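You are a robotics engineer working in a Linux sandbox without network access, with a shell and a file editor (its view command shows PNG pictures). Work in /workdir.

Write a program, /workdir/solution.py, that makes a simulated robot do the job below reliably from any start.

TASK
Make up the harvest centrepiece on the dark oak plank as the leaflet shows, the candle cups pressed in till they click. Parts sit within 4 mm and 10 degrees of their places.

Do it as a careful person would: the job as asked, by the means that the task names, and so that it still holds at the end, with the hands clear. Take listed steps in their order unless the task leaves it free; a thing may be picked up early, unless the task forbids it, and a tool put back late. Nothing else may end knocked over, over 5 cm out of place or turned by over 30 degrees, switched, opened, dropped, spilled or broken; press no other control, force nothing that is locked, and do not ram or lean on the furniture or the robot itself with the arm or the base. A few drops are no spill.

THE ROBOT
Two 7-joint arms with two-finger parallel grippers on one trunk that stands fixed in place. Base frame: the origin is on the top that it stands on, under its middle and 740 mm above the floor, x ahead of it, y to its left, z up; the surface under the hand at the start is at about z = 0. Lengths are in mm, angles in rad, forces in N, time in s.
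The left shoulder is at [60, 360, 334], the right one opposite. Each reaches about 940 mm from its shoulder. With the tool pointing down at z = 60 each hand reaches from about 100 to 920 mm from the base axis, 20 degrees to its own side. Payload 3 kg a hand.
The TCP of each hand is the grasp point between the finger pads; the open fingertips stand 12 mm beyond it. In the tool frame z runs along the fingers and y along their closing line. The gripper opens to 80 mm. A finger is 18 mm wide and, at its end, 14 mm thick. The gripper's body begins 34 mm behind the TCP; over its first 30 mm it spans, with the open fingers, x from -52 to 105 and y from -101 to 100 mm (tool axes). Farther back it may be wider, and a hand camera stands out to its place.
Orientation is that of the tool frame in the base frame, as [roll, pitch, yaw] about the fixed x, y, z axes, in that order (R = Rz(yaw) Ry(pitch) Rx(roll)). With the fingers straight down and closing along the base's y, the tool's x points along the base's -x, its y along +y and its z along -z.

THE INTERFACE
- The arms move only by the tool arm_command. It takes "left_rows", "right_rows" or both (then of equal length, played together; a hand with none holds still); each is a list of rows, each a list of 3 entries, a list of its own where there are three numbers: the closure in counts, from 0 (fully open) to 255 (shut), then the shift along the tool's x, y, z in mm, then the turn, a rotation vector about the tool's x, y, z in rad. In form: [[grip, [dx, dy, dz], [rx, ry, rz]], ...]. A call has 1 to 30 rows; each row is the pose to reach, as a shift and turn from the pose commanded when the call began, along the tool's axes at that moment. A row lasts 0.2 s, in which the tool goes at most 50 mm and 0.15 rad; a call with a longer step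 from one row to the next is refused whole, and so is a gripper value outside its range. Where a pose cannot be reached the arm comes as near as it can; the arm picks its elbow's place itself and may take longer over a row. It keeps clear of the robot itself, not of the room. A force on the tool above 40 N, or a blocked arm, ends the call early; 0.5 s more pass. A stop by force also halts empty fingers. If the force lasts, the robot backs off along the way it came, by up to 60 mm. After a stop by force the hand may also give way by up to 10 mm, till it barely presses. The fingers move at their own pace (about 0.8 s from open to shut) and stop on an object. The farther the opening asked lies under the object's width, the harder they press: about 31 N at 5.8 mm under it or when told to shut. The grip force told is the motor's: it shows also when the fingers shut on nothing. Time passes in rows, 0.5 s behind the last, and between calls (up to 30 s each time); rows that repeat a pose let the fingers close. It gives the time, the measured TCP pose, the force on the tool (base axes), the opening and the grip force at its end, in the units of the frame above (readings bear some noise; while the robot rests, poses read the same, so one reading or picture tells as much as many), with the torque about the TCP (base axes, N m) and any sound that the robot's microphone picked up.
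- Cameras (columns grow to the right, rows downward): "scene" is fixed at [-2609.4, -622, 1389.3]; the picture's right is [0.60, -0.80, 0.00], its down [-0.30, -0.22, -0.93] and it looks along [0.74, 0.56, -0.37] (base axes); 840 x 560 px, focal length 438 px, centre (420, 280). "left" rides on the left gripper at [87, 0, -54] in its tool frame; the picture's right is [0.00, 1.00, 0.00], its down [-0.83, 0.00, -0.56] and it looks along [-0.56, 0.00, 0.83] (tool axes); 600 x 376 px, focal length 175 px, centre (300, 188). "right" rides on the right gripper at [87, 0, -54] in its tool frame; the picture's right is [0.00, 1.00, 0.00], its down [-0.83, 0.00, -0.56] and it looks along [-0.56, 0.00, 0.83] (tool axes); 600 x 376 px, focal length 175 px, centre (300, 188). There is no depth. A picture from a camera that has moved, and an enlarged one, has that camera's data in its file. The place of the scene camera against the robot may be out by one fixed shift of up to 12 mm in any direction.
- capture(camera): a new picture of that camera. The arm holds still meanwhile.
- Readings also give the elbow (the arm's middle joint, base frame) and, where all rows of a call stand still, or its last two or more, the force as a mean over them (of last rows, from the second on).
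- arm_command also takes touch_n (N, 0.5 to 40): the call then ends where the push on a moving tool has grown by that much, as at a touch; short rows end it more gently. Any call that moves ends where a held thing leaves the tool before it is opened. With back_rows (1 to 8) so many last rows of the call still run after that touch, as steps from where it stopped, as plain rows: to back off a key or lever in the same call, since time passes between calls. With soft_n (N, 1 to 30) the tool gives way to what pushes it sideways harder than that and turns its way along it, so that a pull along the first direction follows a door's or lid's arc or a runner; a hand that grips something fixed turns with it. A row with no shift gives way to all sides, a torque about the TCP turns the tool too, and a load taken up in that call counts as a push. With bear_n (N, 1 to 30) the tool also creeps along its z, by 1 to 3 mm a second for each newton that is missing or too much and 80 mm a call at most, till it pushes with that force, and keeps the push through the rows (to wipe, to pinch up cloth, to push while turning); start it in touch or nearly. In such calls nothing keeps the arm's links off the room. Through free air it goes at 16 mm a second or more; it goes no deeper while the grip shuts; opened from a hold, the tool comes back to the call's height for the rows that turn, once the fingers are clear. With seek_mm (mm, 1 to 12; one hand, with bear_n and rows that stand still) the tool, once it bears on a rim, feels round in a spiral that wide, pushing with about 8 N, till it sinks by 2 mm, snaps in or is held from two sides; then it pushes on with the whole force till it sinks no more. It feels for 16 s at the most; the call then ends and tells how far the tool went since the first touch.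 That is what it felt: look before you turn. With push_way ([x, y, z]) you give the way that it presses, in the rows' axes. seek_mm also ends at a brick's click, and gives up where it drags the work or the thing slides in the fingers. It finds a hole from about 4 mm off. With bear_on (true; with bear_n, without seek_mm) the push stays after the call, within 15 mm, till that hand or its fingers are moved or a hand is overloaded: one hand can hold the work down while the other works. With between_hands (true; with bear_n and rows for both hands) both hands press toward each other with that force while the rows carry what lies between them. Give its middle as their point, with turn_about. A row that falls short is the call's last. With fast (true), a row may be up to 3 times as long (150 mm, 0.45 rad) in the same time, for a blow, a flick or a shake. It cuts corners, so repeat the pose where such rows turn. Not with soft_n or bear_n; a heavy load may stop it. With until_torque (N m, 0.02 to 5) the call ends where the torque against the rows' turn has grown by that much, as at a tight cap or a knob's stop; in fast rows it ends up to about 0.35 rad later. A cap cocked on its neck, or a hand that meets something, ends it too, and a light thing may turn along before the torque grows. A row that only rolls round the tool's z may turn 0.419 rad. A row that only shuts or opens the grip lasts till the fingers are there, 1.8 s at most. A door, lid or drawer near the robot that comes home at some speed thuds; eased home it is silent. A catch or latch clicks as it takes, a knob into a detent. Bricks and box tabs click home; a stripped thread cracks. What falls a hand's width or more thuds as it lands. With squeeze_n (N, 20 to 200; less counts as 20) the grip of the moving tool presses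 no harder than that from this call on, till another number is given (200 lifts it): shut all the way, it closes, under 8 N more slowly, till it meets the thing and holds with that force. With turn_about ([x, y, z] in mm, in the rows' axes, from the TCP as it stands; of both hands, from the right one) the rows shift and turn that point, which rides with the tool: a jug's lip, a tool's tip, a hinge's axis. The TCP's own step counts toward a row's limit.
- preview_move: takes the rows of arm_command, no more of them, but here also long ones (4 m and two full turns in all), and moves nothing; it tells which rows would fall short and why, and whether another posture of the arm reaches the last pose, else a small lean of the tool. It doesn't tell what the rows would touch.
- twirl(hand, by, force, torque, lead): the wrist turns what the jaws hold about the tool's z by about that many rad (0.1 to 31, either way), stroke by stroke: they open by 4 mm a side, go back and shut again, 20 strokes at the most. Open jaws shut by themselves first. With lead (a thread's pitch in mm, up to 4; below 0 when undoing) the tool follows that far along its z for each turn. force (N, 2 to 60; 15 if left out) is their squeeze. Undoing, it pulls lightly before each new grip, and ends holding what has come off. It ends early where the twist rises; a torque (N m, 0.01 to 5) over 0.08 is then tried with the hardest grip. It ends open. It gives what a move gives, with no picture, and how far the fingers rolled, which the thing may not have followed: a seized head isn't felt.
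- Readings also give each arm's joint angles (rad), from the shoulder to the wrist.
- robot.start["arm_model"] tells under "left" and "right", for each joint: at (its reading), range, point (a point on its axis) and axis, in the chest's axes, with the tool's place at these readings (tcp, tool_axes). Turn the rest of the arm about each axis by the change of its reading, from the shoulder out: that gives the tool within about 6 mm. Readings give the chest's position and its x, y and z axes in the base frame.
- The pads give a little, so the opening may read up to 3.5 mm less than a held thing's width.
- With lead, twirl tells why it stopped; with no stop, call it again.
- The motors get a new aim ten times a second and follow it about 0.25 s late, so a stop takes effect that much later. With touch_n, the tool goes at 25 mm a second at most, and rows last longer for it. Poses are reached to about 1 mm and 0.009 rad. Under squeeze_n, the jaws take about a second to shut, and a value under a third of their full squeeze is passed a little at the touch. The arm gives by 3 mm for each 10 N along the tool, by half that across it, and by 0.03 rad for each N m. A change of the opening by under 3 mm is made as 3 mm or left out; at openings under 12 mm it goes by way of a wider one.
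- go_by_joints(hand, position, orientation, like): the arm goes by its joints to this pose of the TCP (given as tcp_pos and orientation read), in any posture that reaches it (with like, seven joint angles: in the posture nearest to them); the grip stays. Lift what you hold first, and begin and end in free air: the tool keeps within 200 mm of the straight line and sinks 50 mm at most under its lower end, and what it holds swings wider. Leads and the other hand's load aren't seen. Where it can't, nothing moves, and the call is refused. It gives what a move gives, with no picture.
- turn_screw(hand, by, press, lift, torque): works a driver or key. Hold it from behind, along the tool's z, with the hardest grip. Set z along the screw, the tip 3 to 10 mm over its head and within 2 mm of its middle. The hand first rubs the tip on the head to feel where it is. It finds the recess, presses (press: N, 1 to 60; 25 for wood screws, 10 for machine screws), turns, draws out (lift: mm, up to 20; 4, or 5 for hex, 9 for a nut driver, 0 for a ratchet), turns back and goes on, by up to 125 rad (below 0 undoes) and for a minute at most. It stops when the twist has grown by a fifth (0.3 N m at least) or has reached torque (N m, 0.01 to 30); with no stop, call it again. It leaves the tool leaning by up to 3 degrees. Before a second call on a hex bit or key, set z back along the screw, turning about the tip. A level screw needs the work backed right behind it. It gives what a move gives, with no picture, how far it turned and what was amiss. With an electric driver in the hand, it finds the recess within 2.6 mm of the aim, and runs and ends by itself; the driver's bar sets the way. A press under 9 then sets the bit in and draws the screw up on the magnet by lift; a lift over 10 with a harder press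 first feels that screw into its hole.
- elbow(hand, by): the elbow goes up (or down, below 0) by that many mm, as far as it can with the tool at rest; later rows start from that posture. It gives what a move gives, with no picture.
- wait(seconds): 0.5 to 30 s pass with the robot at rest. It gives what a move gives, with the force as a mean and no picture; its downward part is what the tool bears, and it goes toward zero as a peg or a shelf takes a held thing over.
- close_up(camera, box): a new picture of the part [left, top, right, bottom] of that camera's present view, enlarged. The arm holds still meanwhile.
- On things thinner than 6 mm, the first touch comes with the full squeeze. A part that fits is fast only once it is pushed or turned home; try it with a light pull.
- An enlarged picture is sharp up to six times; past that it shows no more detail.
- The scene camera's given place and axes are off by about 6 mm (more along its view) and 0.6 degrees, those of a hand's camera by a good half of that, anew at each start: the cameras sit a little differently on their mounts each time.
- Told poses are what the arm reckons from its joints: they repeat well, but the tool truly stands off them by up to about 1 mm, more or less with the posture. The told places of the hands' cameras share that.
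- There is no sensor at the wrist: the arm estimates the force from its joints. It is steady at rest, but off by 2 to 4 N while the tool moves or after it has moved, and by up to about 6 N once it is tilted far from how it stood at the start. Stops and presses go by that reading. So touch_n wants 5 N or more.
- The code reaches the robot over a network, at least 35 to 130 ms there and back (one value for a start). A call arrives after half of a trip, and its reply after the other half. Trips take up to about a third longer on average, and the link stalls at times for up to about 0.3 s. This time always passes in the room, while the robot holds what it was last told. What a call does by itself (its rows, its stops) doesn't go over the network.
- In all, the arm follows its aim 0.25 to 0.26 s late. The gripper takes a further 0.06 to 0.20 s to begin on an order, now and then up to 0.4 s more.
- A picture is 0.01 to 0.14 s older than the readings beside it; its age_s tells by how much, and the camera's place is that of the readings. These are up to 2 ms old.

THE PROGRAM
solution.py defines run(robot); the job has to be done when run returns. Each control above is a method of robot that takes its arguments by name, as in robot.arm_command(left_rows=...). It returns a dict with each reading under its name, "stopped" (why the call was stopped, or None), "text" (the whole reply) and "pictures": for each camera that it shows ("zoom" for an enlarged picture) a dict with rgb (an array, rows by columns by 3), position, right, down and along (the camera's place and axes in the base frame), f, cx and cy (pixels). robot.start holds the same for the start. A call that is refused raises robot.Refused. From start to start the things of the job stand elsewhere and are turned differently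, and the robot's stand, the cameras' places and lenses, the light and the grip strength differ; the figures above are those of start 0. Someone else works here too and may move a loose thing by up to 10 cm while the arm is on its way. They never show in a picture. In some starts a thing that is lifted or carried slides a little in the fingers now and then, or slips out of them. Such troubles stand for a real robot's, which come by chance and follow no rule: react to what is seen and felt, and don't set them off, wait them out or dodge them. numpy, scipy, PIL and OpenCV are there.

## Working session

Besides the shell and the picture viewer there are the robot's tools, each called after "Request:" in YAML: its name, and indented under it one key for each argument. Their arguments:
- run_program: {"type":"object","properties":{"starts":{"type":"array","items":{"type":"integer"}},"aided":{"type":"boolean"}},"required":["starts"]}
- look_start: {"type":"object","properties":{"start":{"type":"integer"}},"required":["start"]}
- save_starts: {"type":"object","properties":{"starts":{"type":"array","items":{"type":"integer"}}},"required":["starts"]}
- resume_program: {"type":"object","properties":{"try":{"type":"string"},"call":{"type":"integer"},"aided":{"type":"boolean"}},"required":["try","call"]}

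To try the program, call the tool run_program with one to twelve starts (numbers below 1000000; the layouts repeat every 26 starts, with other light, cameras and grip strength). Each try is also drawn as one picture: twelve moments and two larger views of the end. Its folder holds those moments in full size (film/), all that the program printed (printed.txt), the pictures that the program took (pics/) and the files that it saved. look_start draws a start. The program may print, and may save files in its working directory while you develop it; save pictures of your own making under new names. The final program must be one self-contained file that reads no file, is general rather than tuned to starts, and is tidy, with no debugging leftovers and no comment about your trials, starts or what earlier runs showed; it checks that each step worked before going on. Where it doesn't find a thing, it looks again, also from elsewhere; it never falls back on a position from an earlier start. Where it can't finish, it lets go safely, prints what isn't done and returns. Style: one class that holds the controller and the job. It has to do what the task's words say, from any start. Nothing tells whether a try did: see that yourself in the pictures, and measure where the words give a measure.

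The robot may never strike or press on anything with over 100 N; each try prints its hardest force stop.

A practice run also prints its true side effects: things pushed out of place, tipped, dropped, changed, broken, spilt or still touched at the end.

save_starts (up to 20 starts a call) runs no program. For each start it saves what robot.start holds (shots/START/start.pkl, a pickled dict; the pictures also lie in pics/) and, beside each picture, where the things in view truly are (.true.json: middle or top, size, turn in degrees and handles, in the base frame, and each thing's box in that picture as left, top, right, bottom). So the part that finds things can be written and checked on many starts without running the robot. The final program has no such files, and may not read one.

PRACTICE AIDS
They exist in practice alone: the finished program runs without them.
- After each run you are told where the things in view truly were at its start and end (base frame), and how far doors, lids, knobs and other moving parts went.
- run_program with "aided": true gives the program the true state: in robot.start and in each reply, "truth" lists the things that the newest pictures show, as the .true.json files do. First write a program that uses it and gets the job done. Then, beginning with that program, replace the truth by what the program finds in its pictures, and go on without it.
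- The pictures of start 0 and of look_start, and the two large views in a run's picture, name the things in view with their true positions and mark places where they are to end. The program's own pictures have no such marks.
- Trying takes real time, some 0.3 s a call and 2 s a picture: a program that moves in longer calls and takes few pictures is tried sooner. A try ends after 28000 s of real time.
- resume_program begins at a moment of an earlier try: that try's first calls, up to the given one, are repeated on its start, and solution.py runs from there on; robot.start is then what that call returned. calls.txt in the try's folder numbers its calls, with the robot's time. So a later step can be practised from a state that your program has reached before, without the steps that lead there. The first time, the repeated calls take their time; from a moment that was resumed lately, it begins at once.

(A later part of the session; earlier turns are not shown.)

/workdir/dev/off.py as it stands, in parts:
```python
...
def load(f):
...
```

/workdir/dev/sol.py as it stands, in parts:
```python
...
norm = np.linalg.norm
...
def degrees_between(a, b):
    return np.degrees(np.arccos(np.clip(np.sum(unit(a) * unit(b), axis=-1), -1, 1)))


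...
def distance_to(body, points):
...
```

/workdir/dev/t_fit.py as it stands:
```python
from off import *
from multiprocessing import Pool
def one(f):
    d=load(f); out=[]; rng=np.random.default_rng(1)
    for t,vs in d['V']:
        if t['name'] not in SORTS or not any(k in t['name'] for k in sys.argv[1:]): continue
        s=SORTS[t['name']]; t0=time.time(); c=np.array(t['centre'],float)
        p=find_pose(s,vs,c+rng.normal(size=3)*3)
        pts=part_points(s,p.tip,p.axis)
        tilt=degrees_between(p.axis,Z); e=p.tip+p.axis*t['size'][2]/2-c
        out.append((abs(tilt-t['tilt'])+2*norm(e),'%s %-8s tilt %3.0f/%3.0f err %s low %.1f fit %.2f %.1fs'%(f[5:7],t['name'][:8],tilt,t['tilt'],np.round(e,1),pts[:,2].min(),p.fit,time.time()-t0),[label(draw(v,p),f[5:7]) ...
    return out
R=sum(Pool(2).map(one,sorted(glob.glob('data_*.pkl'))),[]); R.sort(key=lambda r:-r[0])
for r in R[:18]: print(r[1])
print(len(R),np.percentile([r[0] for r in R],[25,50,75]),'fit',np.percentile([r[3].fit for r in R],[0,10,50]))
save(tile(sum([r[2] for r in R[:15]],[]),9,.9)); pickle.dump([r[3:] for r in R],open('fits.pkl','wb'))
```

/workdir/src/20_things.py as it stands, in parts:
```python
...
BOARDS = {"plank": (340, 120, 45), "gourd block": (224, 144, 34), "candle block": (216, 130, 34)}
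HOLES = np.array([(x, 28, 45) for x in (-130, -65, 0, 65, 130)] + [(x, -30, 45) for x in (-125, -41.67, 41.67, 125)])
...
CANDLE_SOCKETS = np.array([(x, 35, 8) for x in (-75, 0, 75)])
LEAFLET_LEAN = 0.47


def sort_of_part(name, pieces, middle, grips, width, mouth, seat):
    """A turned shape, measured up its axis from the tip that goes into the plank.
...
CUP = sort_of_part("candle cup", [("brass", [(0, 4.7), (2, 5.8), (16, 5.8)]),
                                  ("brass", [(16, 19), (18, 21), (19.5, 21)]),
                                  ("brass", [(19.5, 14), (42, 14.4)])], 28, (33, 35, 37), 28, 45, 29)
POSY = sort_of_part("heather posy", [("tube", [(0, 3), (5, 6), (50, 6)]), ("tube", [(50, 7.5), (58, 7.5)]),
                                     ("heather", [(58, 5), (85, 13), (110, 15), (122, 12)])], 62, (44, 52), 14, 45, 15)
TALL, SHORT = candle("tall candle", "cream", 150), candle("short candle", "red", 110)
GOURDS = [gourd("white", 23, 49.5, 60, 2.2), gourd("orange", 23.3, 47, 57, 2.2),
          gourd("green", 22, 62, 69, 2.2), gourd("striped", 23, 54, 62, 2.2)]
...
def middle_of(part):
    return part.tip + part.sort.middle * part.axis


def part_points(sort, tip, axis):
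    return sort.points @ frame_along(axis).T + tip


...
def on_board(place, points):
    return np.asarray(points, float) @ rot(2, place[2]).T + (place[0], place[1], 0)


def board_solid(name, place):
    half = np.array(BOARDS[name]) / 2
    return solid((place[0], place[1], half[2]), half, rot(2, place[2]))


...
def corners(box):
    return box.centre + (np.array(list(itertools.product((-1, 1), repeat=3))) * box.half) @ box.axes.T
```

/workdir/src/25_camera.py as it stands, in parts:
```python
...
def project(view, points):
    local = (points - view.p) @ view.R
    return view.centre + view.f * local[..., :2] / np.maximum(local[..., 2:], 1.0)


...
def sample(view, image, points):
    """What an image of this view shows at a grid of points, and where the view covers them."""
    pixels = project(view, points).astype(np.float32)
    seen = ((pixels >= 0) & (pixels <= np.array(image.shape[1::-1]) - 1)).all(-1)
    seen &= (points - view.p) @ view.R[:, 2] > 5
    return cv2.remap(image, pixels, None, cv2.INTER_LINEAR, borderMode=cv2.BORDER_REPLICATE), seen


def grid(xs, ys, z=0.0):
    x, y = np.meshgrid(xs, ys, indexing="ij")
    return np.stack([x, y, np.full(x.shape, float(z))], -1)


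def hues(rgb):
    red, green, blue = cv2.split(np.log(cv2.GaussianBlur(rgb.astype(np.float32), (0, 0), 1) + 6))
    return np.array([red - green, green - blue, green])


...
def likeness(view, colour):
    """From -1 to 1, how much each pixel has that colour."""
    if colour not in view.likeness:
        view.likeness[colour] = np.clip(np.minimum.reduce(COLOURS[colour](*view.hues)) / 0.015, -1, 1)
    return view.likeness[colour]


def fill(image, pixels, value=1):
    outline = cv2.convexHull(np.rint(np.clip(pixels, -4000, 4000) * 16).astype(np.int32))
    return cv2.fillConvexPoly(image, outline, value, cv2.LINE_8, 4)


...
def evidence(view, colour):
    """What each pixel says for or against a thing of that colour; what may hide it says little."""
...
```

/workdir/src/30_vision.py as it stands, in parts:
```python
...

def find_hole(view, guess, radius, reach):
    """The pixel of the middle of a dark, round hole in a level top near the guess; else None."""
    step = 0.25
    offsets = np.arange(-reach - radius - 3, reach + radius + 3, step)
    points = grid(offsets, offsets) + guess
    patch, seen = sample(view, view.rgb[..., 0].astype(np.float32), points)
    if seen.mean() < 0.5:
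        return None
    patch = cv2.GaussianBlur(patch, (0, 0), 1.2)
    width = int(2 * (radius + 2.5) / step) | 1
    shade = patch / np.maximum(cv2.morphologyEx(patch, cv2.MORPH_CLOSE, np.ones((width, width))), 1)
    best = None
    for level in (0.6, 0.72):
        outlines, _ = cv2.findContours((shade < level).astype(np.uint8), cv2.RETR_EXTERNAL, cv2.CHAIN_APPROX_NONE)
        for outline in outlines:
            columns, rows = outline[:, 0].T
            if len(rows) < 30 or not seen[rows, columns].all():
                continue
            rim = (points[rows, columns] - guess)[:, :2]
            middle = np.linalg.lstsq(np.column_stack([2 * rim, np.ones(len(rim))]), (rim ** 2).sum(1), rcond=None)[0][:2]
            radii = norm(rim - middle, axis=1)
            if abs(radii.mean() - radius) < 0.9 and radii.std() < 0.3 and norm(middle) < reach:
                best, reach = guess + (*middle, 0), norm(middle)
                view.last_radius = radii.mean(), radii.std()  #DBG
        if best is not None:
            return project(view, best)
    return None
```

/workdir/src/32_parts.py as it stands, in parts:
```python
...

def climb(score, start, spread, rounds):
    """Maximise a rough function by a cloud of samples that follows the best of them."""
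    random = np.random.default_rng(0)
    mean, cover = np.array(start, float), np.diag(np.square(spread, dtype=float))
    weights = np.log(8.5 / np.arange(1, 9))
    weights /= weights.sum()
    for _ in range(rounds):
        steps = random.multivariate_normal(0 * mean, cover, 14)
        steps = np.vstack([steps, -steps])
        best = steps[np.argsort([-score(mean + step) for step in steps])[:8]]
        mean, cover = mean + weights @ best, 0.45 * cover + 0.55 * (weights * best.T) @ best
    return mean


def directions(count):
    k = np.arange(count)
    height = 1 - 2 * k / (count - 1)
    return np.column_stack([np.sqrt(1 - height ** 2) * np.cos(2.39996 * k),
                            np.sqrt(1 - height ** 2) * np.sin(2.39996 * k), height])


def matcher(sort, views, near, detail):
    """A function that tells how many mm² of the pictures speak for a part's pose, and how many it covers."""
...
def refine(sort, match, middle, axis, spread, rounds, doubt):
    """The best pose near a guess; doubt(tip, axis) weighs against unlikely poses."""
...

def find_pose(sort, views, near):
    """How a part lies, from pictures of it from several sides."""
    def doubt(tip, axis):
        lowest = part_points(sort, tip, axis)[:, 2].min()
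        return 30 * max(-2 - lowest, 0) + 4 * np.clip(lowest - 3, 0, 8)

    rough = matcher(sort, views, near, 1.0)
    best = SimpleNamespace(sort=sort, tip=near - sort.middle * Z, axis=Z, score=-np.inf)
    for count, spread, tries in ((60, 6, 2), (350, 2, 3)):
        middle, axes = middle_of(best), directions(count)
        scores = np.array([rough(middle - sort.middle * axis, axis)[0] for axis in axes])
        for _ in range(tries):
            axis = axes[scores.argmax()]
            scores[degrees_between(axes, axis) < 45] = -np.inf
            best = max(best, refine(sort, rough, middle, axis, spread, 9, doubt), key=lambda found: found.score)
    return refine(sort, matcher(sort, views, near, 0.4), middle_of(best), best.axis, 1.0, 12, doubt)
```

View /workdir/v/b.png

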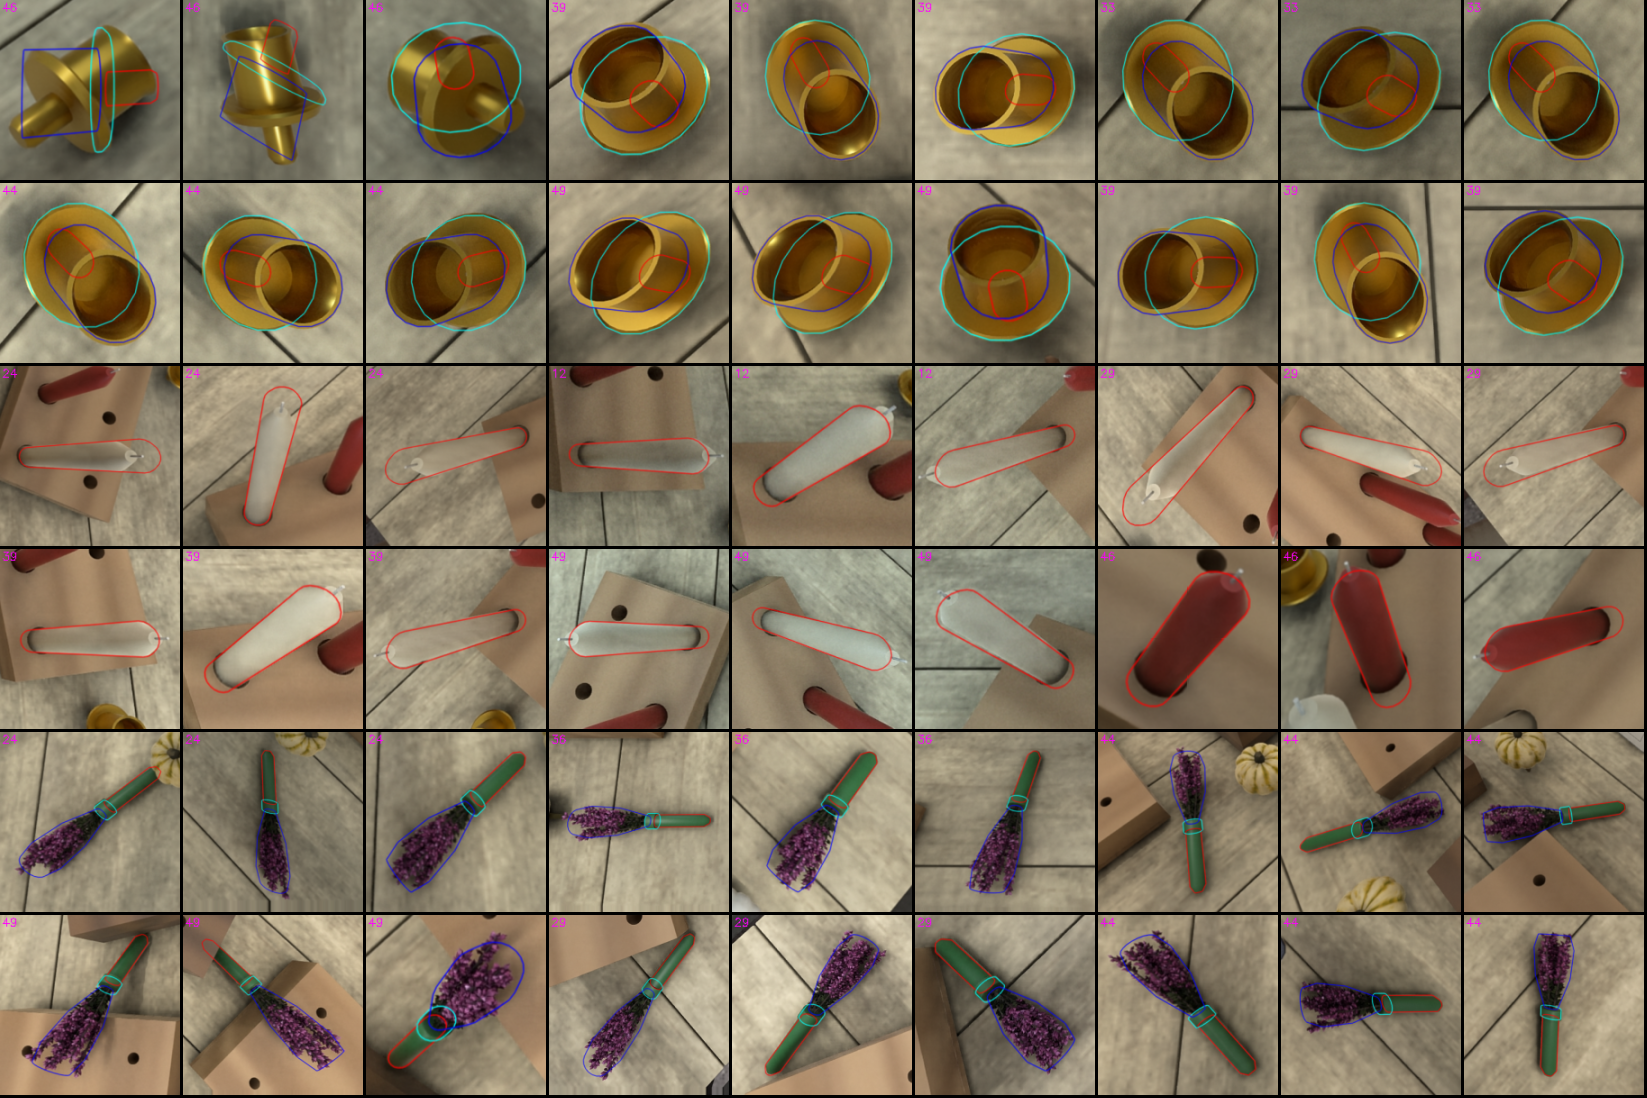

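```bash
cd /workdir; python3 - <<'E'
s=open('src/20_things.py').read()
i=s.index('POSY = '); j=s.index('TALL, SHORT')
s=s[:i]+'''POSY = sort_of_part("heather posy", [("tube", [(0, 3), (5, 6.2), (48, 6.2)]), ("tube", [(48, 7.5), (55, 7.5)]),
                                     ("heather", [(55, 5), (85, 13), (110, 15), (122, 12)])], 28, (40, 48), 14, 45, 15)
'''+s[j:]
s=s.replace('LEAFLET_LEAN = 0.47\n','LEAFLET_LEAN = 0.47\nLEAFLET_CORNERS = [(x, y, z) for x, z in ((0, 0), (134, 265), (193, 0)) for y in (-210, 210)]\n')
open('src/20_things.py','w').write(s)
s=open('src/25_camera.py').read()
s=s.replace('    "pick":','    "oak": lambda a, b, v: (a - 0.06, 0.22 - a, b + 0.1, a - b - 0.075),\n    "paper": lambda a, b, v: (-0.05 - b, b + 0.25, 0.02 - a, a + 0.15),\n    "pick":')
open('src/25_camera.py','w').write(s)
s=open('src/32_parts.py').read()
i=s.index('def climb'); j=s.index('def directions')
climb=s[i:j]; s=s[:i]+s[j:]
i=s.index('def find_pose')
s=s[:i]+'''def find_pose(sort, views, near, detail=0.4):
    """How a loose part lies, from pictures of it from several sides."""
    def doubt(tip, axis):
        lowest = part_points(sort, tip, axis)[:, 2].min()
        return 30 * max(-2 - lowest, 0) + 8 * min(abs(lowest), 4)

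    rough = matcher(sort, views, near, max(detail, 1.0))
    found = [SimpleNamespace(sort=sort, tip=near - sort.middle * Z, axis=Z, score=-np.inf)]
    for count, spread in ((100, 6), (350, 3)):
        middle, axes = middle_of(found[0]), directions(count)
        scores = np.array([rough(middle - sort.middle * axis, axis)[0] for axis in axes])
        for _ in range(4):
            axis = axes[scores.argmax()]
            scores[degrees_between(axes, axis) < 45] = -np.inf
            found += [refine(sort, rough, middle, way * axis, spread, 8, doubt) for way in (1, -1)]
        found.sort(key=lambda part: -part.score)
    fine = matcher(sort, views, near, detail)
    rival = next((part for part in found if degrees_between(part.axis, found[0].axis) > 30), found[0])
    return max((refine(sort, fine, middle_of(part), part.axis, 1.5, 12, doubt) for part in (found[0], rival)),
               key=lambda part: part.score)


def spot(sort, views, xs, ys):
    """Places where the pictures agree on a patch of the part's colour, the clearest first."""
    colour, profile = next(piece for piece in sort.pieces if piece[1][-1][0] > sort.middle)
    radius = max(r for _, r in profile) / (xs[1] - xs[0])
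    maps = [np.maximum(evidence(view, colour), 0) for view in views]
    levels = np.arange(8, 76, 9)
    votes = [overhead(views, maps, grid(xs, ys, z)) for z in levels]
    votes = np.array([cv2.GaussianBlur(vote, (0, 0), 0.5 * radius) - cv2.GaussianBlur(vote, (0, 0), 2.5 * radius)
                      for vote in votes])
    places = []
    while len(places) < 8 and votes.max() > 0.1:
        k, i, j = np.unravel_index(votes.argmax(), votes.shape)
        places.append(np.array([xs[i], ys[j], levels[k]], float))
        spot.last = getattr(spot, "last", [])[:len(places) - 1] + [votes.max()]  #DBG
        votes[:, norm(grid(xs - xs[i], ys - ys[j]), axis=-1) < 28] = 0
    return places


'''
open('src/32_parts.py','w').write(s)
s=open('src/30_vision.py').read()
i=s.index('def find_hole')
s=s[:i]+climb+'''def overhead(views, maps, points):
    """The mean of what the views' maps show at a grid of points."""
    values, seen = map(np.array, zip(*[sample(view, image, points) for view, image in zip(views, maps)]))
    return ((values * seen).sum(0) / np.maximum(seen.sum(0), min(len(views), 1.5))).astype(np.float32)


def bench_span(views):
    """From where to where the bench reaches sideways."""
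    ys = np.arange(-1000.0, 1000, 5)
    maps = [np.maximum(likeness(view, "bench"), 0) for view in views]
    share = cv2.blur(overhead(views, maps, grid(np.arange(150.0, 650, 5), ys)), (3, 1)).mean(0)
    beyond = np.concatenate([ys[share < 0.15], [-1000, 1000]])
    return beyond[beyond < -250].max(), beyond[beyond > 250].min()


def fit_outline(views, colour, shape, start, spread, rounds=12):
    """The place (x, y, yaw) at which a convex shape covers most of a colour and least of the bench."""
    maps = [np.maximum(likeness(view, colour), 0) - np.maximum(likeness(view, "bench"), 0.1) for view in views]
    maps = [cv2.resize(image, None, fx=0.5, fy=0.5, interpolation=cv2.INTER_AREA) for image in maps]

    def score(place):
        points = shape(place)
        return sum(image[fill(np.zeros(image.shape, np.uint8), project(view, points) / 2 - 0.25) > 0].sum()
                   for view, image in zip(views, maps))

    place = climb(score, start, (spread, spread, spread / 200), rounds)
    return place, score(place)


def find_board(views, name, xs, ys, others):
    """The place of a board, but for a half turn, apart from the other solids; None if there is none."""
    length, width, height = BOARDS[name]
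    points = grid(xs, ys, height)
    top = overhead(views, [likeness(view, "oak" if name == "plank" else "wood") for view in views], points)
    for other in others:
        top[distance_to(other, points * (1, 1, 0.5)) < 4] = -1
    offsets = (xs[1] - xs[0]) * np.arange(-45, 46)
    best, place = 0.0, None
    for yaw in np.linspace(0, np.pi, 60, endpoint=False):
        beyond = distance_to(board_solid(name, (0, 0, yaw)), grid(offsets, offsets, 10))
        inside, around = beyond < 0, (beyond > 4) & (beyond < 24)
        response = cv2.filter2D(top + 1, -1, inside / inside.sum() - 0.3 * around / around.sum(),
                                borderType=cv2.BORDER_CONSTANT) - 0.7
        if response.max() > best:
            i, j = np.unravel_index(response.argmax(), response.shape)
            best, place = response.max(), (xs[i], ys[j], yaw)
    find_board.last = best  #DBG
    return place and fit_outline(views, "wood", lambda at: corners(board_solid(name, at)), place, 3)[0]


def half_turns(place):
    return place, place + (0, 0, np.pi)


def hole_darkness(views, place):
    """How much darker the plank's top is at its holes than beside them."""
    points = on_board(place, HOLES[:, None] + np.outer((0, -14, 14), X))
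    shade = overhead(views, [view.hues[2] - np.abs(view.hues[0]) for view in views], points)
    return (shade[:, 1:].mean(1) - shade[:, 0]).mean()


def candle_redness(views, place):
    points = on_board(place, CANDLE_SOCKETS[1:, None] + np.outer(np.linspace(35, 95, 7), Z))
    return overhead(views, [likeness(view, "red") for view in views], points).mean()


def find_leaflet(views):
    return max((fit_outline(views, "paper", lambda at: on_board(at, LEAFLET_CORNERS), (530, y, 0), 30)
                for y in (-150, 0, 150)), key=lambda found: found[1])[0]


'''+s[i:]
open('src/30_vision.py','w').write(s)
E
cat > dev/t_survey.py <<'E'
from off import *
from multiprocessing import Pool
def err(a,b): e=a-b; e[2]=np.degrees((e[2]+np.pi)%(2*np.pi)-np.pi); return np.round(e,1)
def one(f):
    d=load(f); S=d['S']; t0=time.time(); lo,hi=bench_span(S); xs=np.arange(20.,720,4); ys=np.arange(lo,hi,4.)
    pl=max(half_turns(find_board(S,'plank',xs,ys,[])),key=lambda p:hole_darkness(S,p)); o=[f[5:7],lo,hi,err(pl,d['B']['plank']),round(find_board.last,2),np.round([hole_darkness(S,p) for p in half_turns(pl)],2)]
    oth=[board_solid('plank',pl)]
    a=find_board(S,'candle block',xs,ys,oth); b=find_board(S,'candle block',xs,ys,oth+[board_solid('gourd block',a)])
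    cb=max(half_turns(a)+half_turns(b),key=lambda p:candle_redness(S,p)); gb=find_board(S,'gourd block',xs,ys,oth+[board_solid('candle block',cb)])
    o+=[err(cb,d['B']['candle block']),err(gb,d['B']['gourd block']),err(find_leaflet(S),d['leaflet']),'%.1fs'%(time.time()-t0),'\n    ']
    for s in [CUP,POSY]+GOURDS:
        T=[t for t in d['T'] if t['name']==s.name]; P=spot(s,S,xs,ys); o.append(s.name[:3])
        for p,v in list(zip(P,spot.last))[:len(T)+2]:
            t=min(T,key=lambda t:norm(p-t['centre'])); ok=norm(p-t['centre'])<(60 if s is POSY else 22)
            vs=[v for v in S if sample(v,v.hues[0],p[None,None])[1].all()]
            q=find_pose(s,vs,p,1.5)
            o.append(('%.2f'%v if ok else 'X%.2f'%v)+'(%.1f,%d)'%(q.fit,degrees_between(q.axis,Z)-t['tilt']))
    return ' '.join(map(str,o))
for r in Pool(2).map(one,sorted(glob.glob('data_*.pkl'))): print(r)
E
sh dev/build.sh; cd dev; time python3 t_survey.py;  python3 t_fit.py cup posy gourd | sed -n '1,6p;$p'
```

```text
12 -530.0 725.0 [-1.7 -0.3 -0.1] 1.02 [1.52 0.17] [ 1.  -1.4 -0. ] [   1.    -0.7 -179.9] [ 2.4  0.5 -0.2] 1.4s 
     can 0.82(0.8,2) 0.81(0.8,3) 0.68(0.8,3) X0.50(0.8,1) X0.34(0.8,3) hea 0.73(0.5,3) 0.72(0.5,3) 0.69(0.4,0) 0.68(0.4,0) whi 0.77(0.9,6) X0.59(0.8,25) X0.56(0.7,56) ora 0.78(0.8,3) X0.44(0.8,4) X0.36(0.8,5) gre 0.75(0.6,-4) X0.51(0.8,18) X0.42(0.8,33) str 0.80(0.9,1) X0.34(0.9,1) X0.31(0.9,0)
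24 -530.0 725.0 [ 0.7 -0.7  0.2] 1.21 [1.33 0.1 ] [ 0.2 -1.4  0.4] [   0.1   -1.5 -179.6] [1.7 0.3 0.2] 1.2s 
     can 0.82(0.7,0) 0.82(0.8,2) 0.77(0.8,2) X0.43(0.7,0) X0.32(0.8,2) hea 0.70(0.5,4) 0.69(0.4,0) 0.68(0.5,4) 0.63(0.4,0) whi 0.76(0.9,7) X0.64(0.8,37) X0.57(0.6,45) ora 0.78(0.7,1) X0.36(0.7,1) X0.34(0.7,0) gre 0.70(0.5,1) X0.36(-0.0,-72) X0.25(0.5,1) str 0.79(0.9,2) X0.44(0.9,2) X0.31(0.9,2)
29 -730.0 530.0 [ 1.6 -0.1 -0.2] 1.21 [1.59 0.14] [ 2.6 -1.2 -0.2] [   0.4   -1.  -179.9] [ 5.3 -1.4  0.2] 1.7s 
     can 0.79(0.8,1) 0.75(0.7,1) X0.66(0.5,39) 0.66(0.7,1) X0.35(0.6,174) hea 0.74(0.5,2) 0.73(0.6,-1) 0.72(0.6,-1) X0.60(0.6,18) whi 0.71(0.6,2) X0.63(0.9,-84) X0.61(0.9,-71) ora 0.79(0.8,5) X0.32(0.8,6) X0.30(0.8,7) gre 0.78(0.7,-3) X0.70(0.8,35) X0.52(0.8,17) str 0.54(0.6,1) X0.36(0.6,0) X0.30(0.6,0)
33 -680.0 580.0 [ 0.1 -0.5 -0.1] 1.22 [1.45 0.15] [ 0.8 -0.2 -0.1] [  0.3   0.4 179.4] [ 1.5  0.7 -0.5] 1.5s 
     can 0.81(0.8,1) 0.79(0.8,1) 0.70(0.7,0) X0.48(0.3,127) X0.31(0.7,1) hea 0.69(0.5,0) 0.68(0.5,0) 0.68(0.5,0) 0.67(0.5,0) whi 0.77(0.9,5) X0.55(0.9,46) X0.51(0.9,46) ora 0.78(0.8,1) X0.47(0.8,2) X0.42(0.8,2) gre 0.73(0.5,-1) X0.70(0.8,45) X0.52(0.8,43) str 0.66(0.7,2) X0.33(0.7,4) X0.28(0.7,3)
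36 -730.0 525.0 [-1.5 -0.9 -0.1] 1.14 [1.37 0.13] [-1.  -1.  -0.8] [   1.2   -0.1 -179.5] [ 2.2 -2.   0.4] 1.5s 
     can 0.81(0.7,4) 0.73(0.7,2) 0.72(0.6,2) X0.46(0.7,6) X0.40(0.6,2) hea 0.73(0.5,2) 0.72(0.4,2) 0.68(0.4,2) 0.64(0.5,1) whi 0.72(0.6,2) X0.63(0.8,18) X0.61(0.9,-87) ora 0.78(0.8,4) X0.32(0.8,21) X0.32(0.8,16) gre 0.76(0.6,4) X0.61(0.9,-31) X0.53(0.5,3) str 0.80(0.9,2) X0.39(0.9,4) X0.35(0.9,3)
39 -530.0 730.0 [0.6 2.1 0.2] 1.24 [1.55 0.17] [ 0.7  0.3 -0.2] [  1.3   0.6 179.9] [ 3.9  3.1 -0.3] 1.4s 
     can 0.82(0.8,5) 0.80(0.7,-1) 0.68(0.6,6) X0.37(0.6,6) X0.33(0.8,5) hea 0.71(0.6,2) 0.70(0.6,0) 0.69(0.6,3) 0.69(0.5,0) whi 0.75(0.9,5) X0.63(0.7,39) X0.60(0.7,38) ora 0.79(0.8,9) X0.36(0.8,8) X0.30(0.8,5) gre X0.75(0.8,-48) 0.71(0.6,5) X0.52(0.4,-43) str 0.80(0.9,2) X0.43(0.9,2) X0.41(0.9,2)
44 -530.0 730.0 [-1.8  1.1  0.1] 1.18 [1.47 0.14] [-0.8  1.  -0.6] [  -0.3    1.  -179.4] [0.8 1.  0.4] 1.6s 
     can 0.82(0.8,2) 0.81(0.8,0) 0.78(0.8,4) X0.35(0.8,1) X0.32(0.8,3) hea 0.72(0.6,-2) 0.69(0.6,5) 0.68(0.5,-1) 0.67(0.5,-1) whi 0.76(0.9,1) X0.58(0.7,38) X0.56(0.7,33) ora 0.66(0.6,-3) X0.31(0.6,5) X0.27(0.1,-5) gre X0.73(0.8,16) 0.72(0.5,7) X0.49(0.9,28) str 0.80(0.9,2) X0.34(0.9,2) X0.30(0.9,1)
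46 -485.0 775.0 [-0.  -0.1  0.2] 1.15 [1.45 0.14] [ 2.3 -0.5  0.1] [  0.8  -0.6 179.8] [ 3.4 -0.1  0.2] 1.4s 
     can 0.82(0.8,1) 0.77(0.6,-3) 0.75(0.7,0) X0.40(0.6,-4) X0.34(0.6,-3) hea 0.69(0.5,2) 0.68(0.4,1) 0.67(0.5,2) 0.66(0.4,1) whi 0.76(0.9,7) X0.67(0.7,40) X0.62(0.8,44) ora 0.69(0.7,-1) X0.28(0.7,-2) X0.26(0.7,-1) gre 0.74(0.6,-1) X0.67(0.8,3) X0.51(0.8,3) str 0.79(0.9,5) X0.44(0.9,4) X0.37(0.9,3)
48 -630.0 630.0 [-1.9 -0.8 -0.3] 1.16 [1.43 0.12] [ 0.  -0.  -0.2] [   0.8   -1.  -179.8] [ 1.4 -0.2  0.4] 1.4s 
     can 0.82(0.8,0) 0.79(0.8,2) 0.79(0.6,4) X0.31(0.8,2) X0.31(0.8,1) hea 0.73(0.5,1) 0.69(0.5,1) 0.68(0.4,0) 0.67(0.4,0) whi 0.77(0.8,-3) X0.57(0.8,23) X0.52(0.8,142) ora 0.78(0.8,11) X0.34(0.8,13) X0.33(0.8,12) gre 0.73(0.5,-1) X0.64(0.8,-36) X0.47(0.8,-31) str 0.79(0.9,2) X0.35(0.9,3) X0.30(0.9,1)
49 -830.0 430.0 [ 0.6  0.3 -0.1] 1.18 [1.57 0.16] [ 0.3 -0.  -0.3] [  0.2  -1.1 179.4] [ 2.6 -0.5 -0.4] 1.3s 
     can 0.83(0.8,2) 0.81(0.8,2) 0.80(0.7,1) X0.34(0.7,1) X0.28(0.8,0) hea 0.74(0.5,-1) 0.72(0.5,1) 0.70(0.5,1) 0.44(0.5,0) whi 0.70(0.8,-90) X0.66(0.8,-81) X0.65(0.9,-99) ora 0.72(0.7,0) X0.40(0.7,-1) X0.27(0.0,-94) gre 0.76(0.7,-2) X0.75(0.8,26) X0.54(0.8,25) str 0.80(0.9,4) X0.44(0.9,4) X0.34(0.9,4)
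24 heather  tilt  87/ 82 err [-2.6 -2.9 -1.8] low 0.0 fit 0.60 1.3s
29 heather  tilt  86/ 82 err [-1.7 -0.4 -1.9] low 0.2 fit 0.68 1.4s
44 heather  tilt  82/ 82 err [-2.5  3.3 -0.3] low -0.0 fit 0.61 1.4s
49 heather  tilt  56/ 57 err [ 1.2 -2.7  1.7] low 0.4 fit 0.59 1.5s
44 heather  tilt  83/ 82 err [-3.   1.3 -1. ] low -0.0 fit 0.65 1.4s
39 heather  tilt  84/ 82 err [ 2.  -1.8 -1.6] low -0.1 fit 0.65 1.3s
90 [2.49 3.4  4.77] fit [0.37 0.61 0.84]
real	3m26.117s
user	5m54.835s
sys	0m0.814s
```

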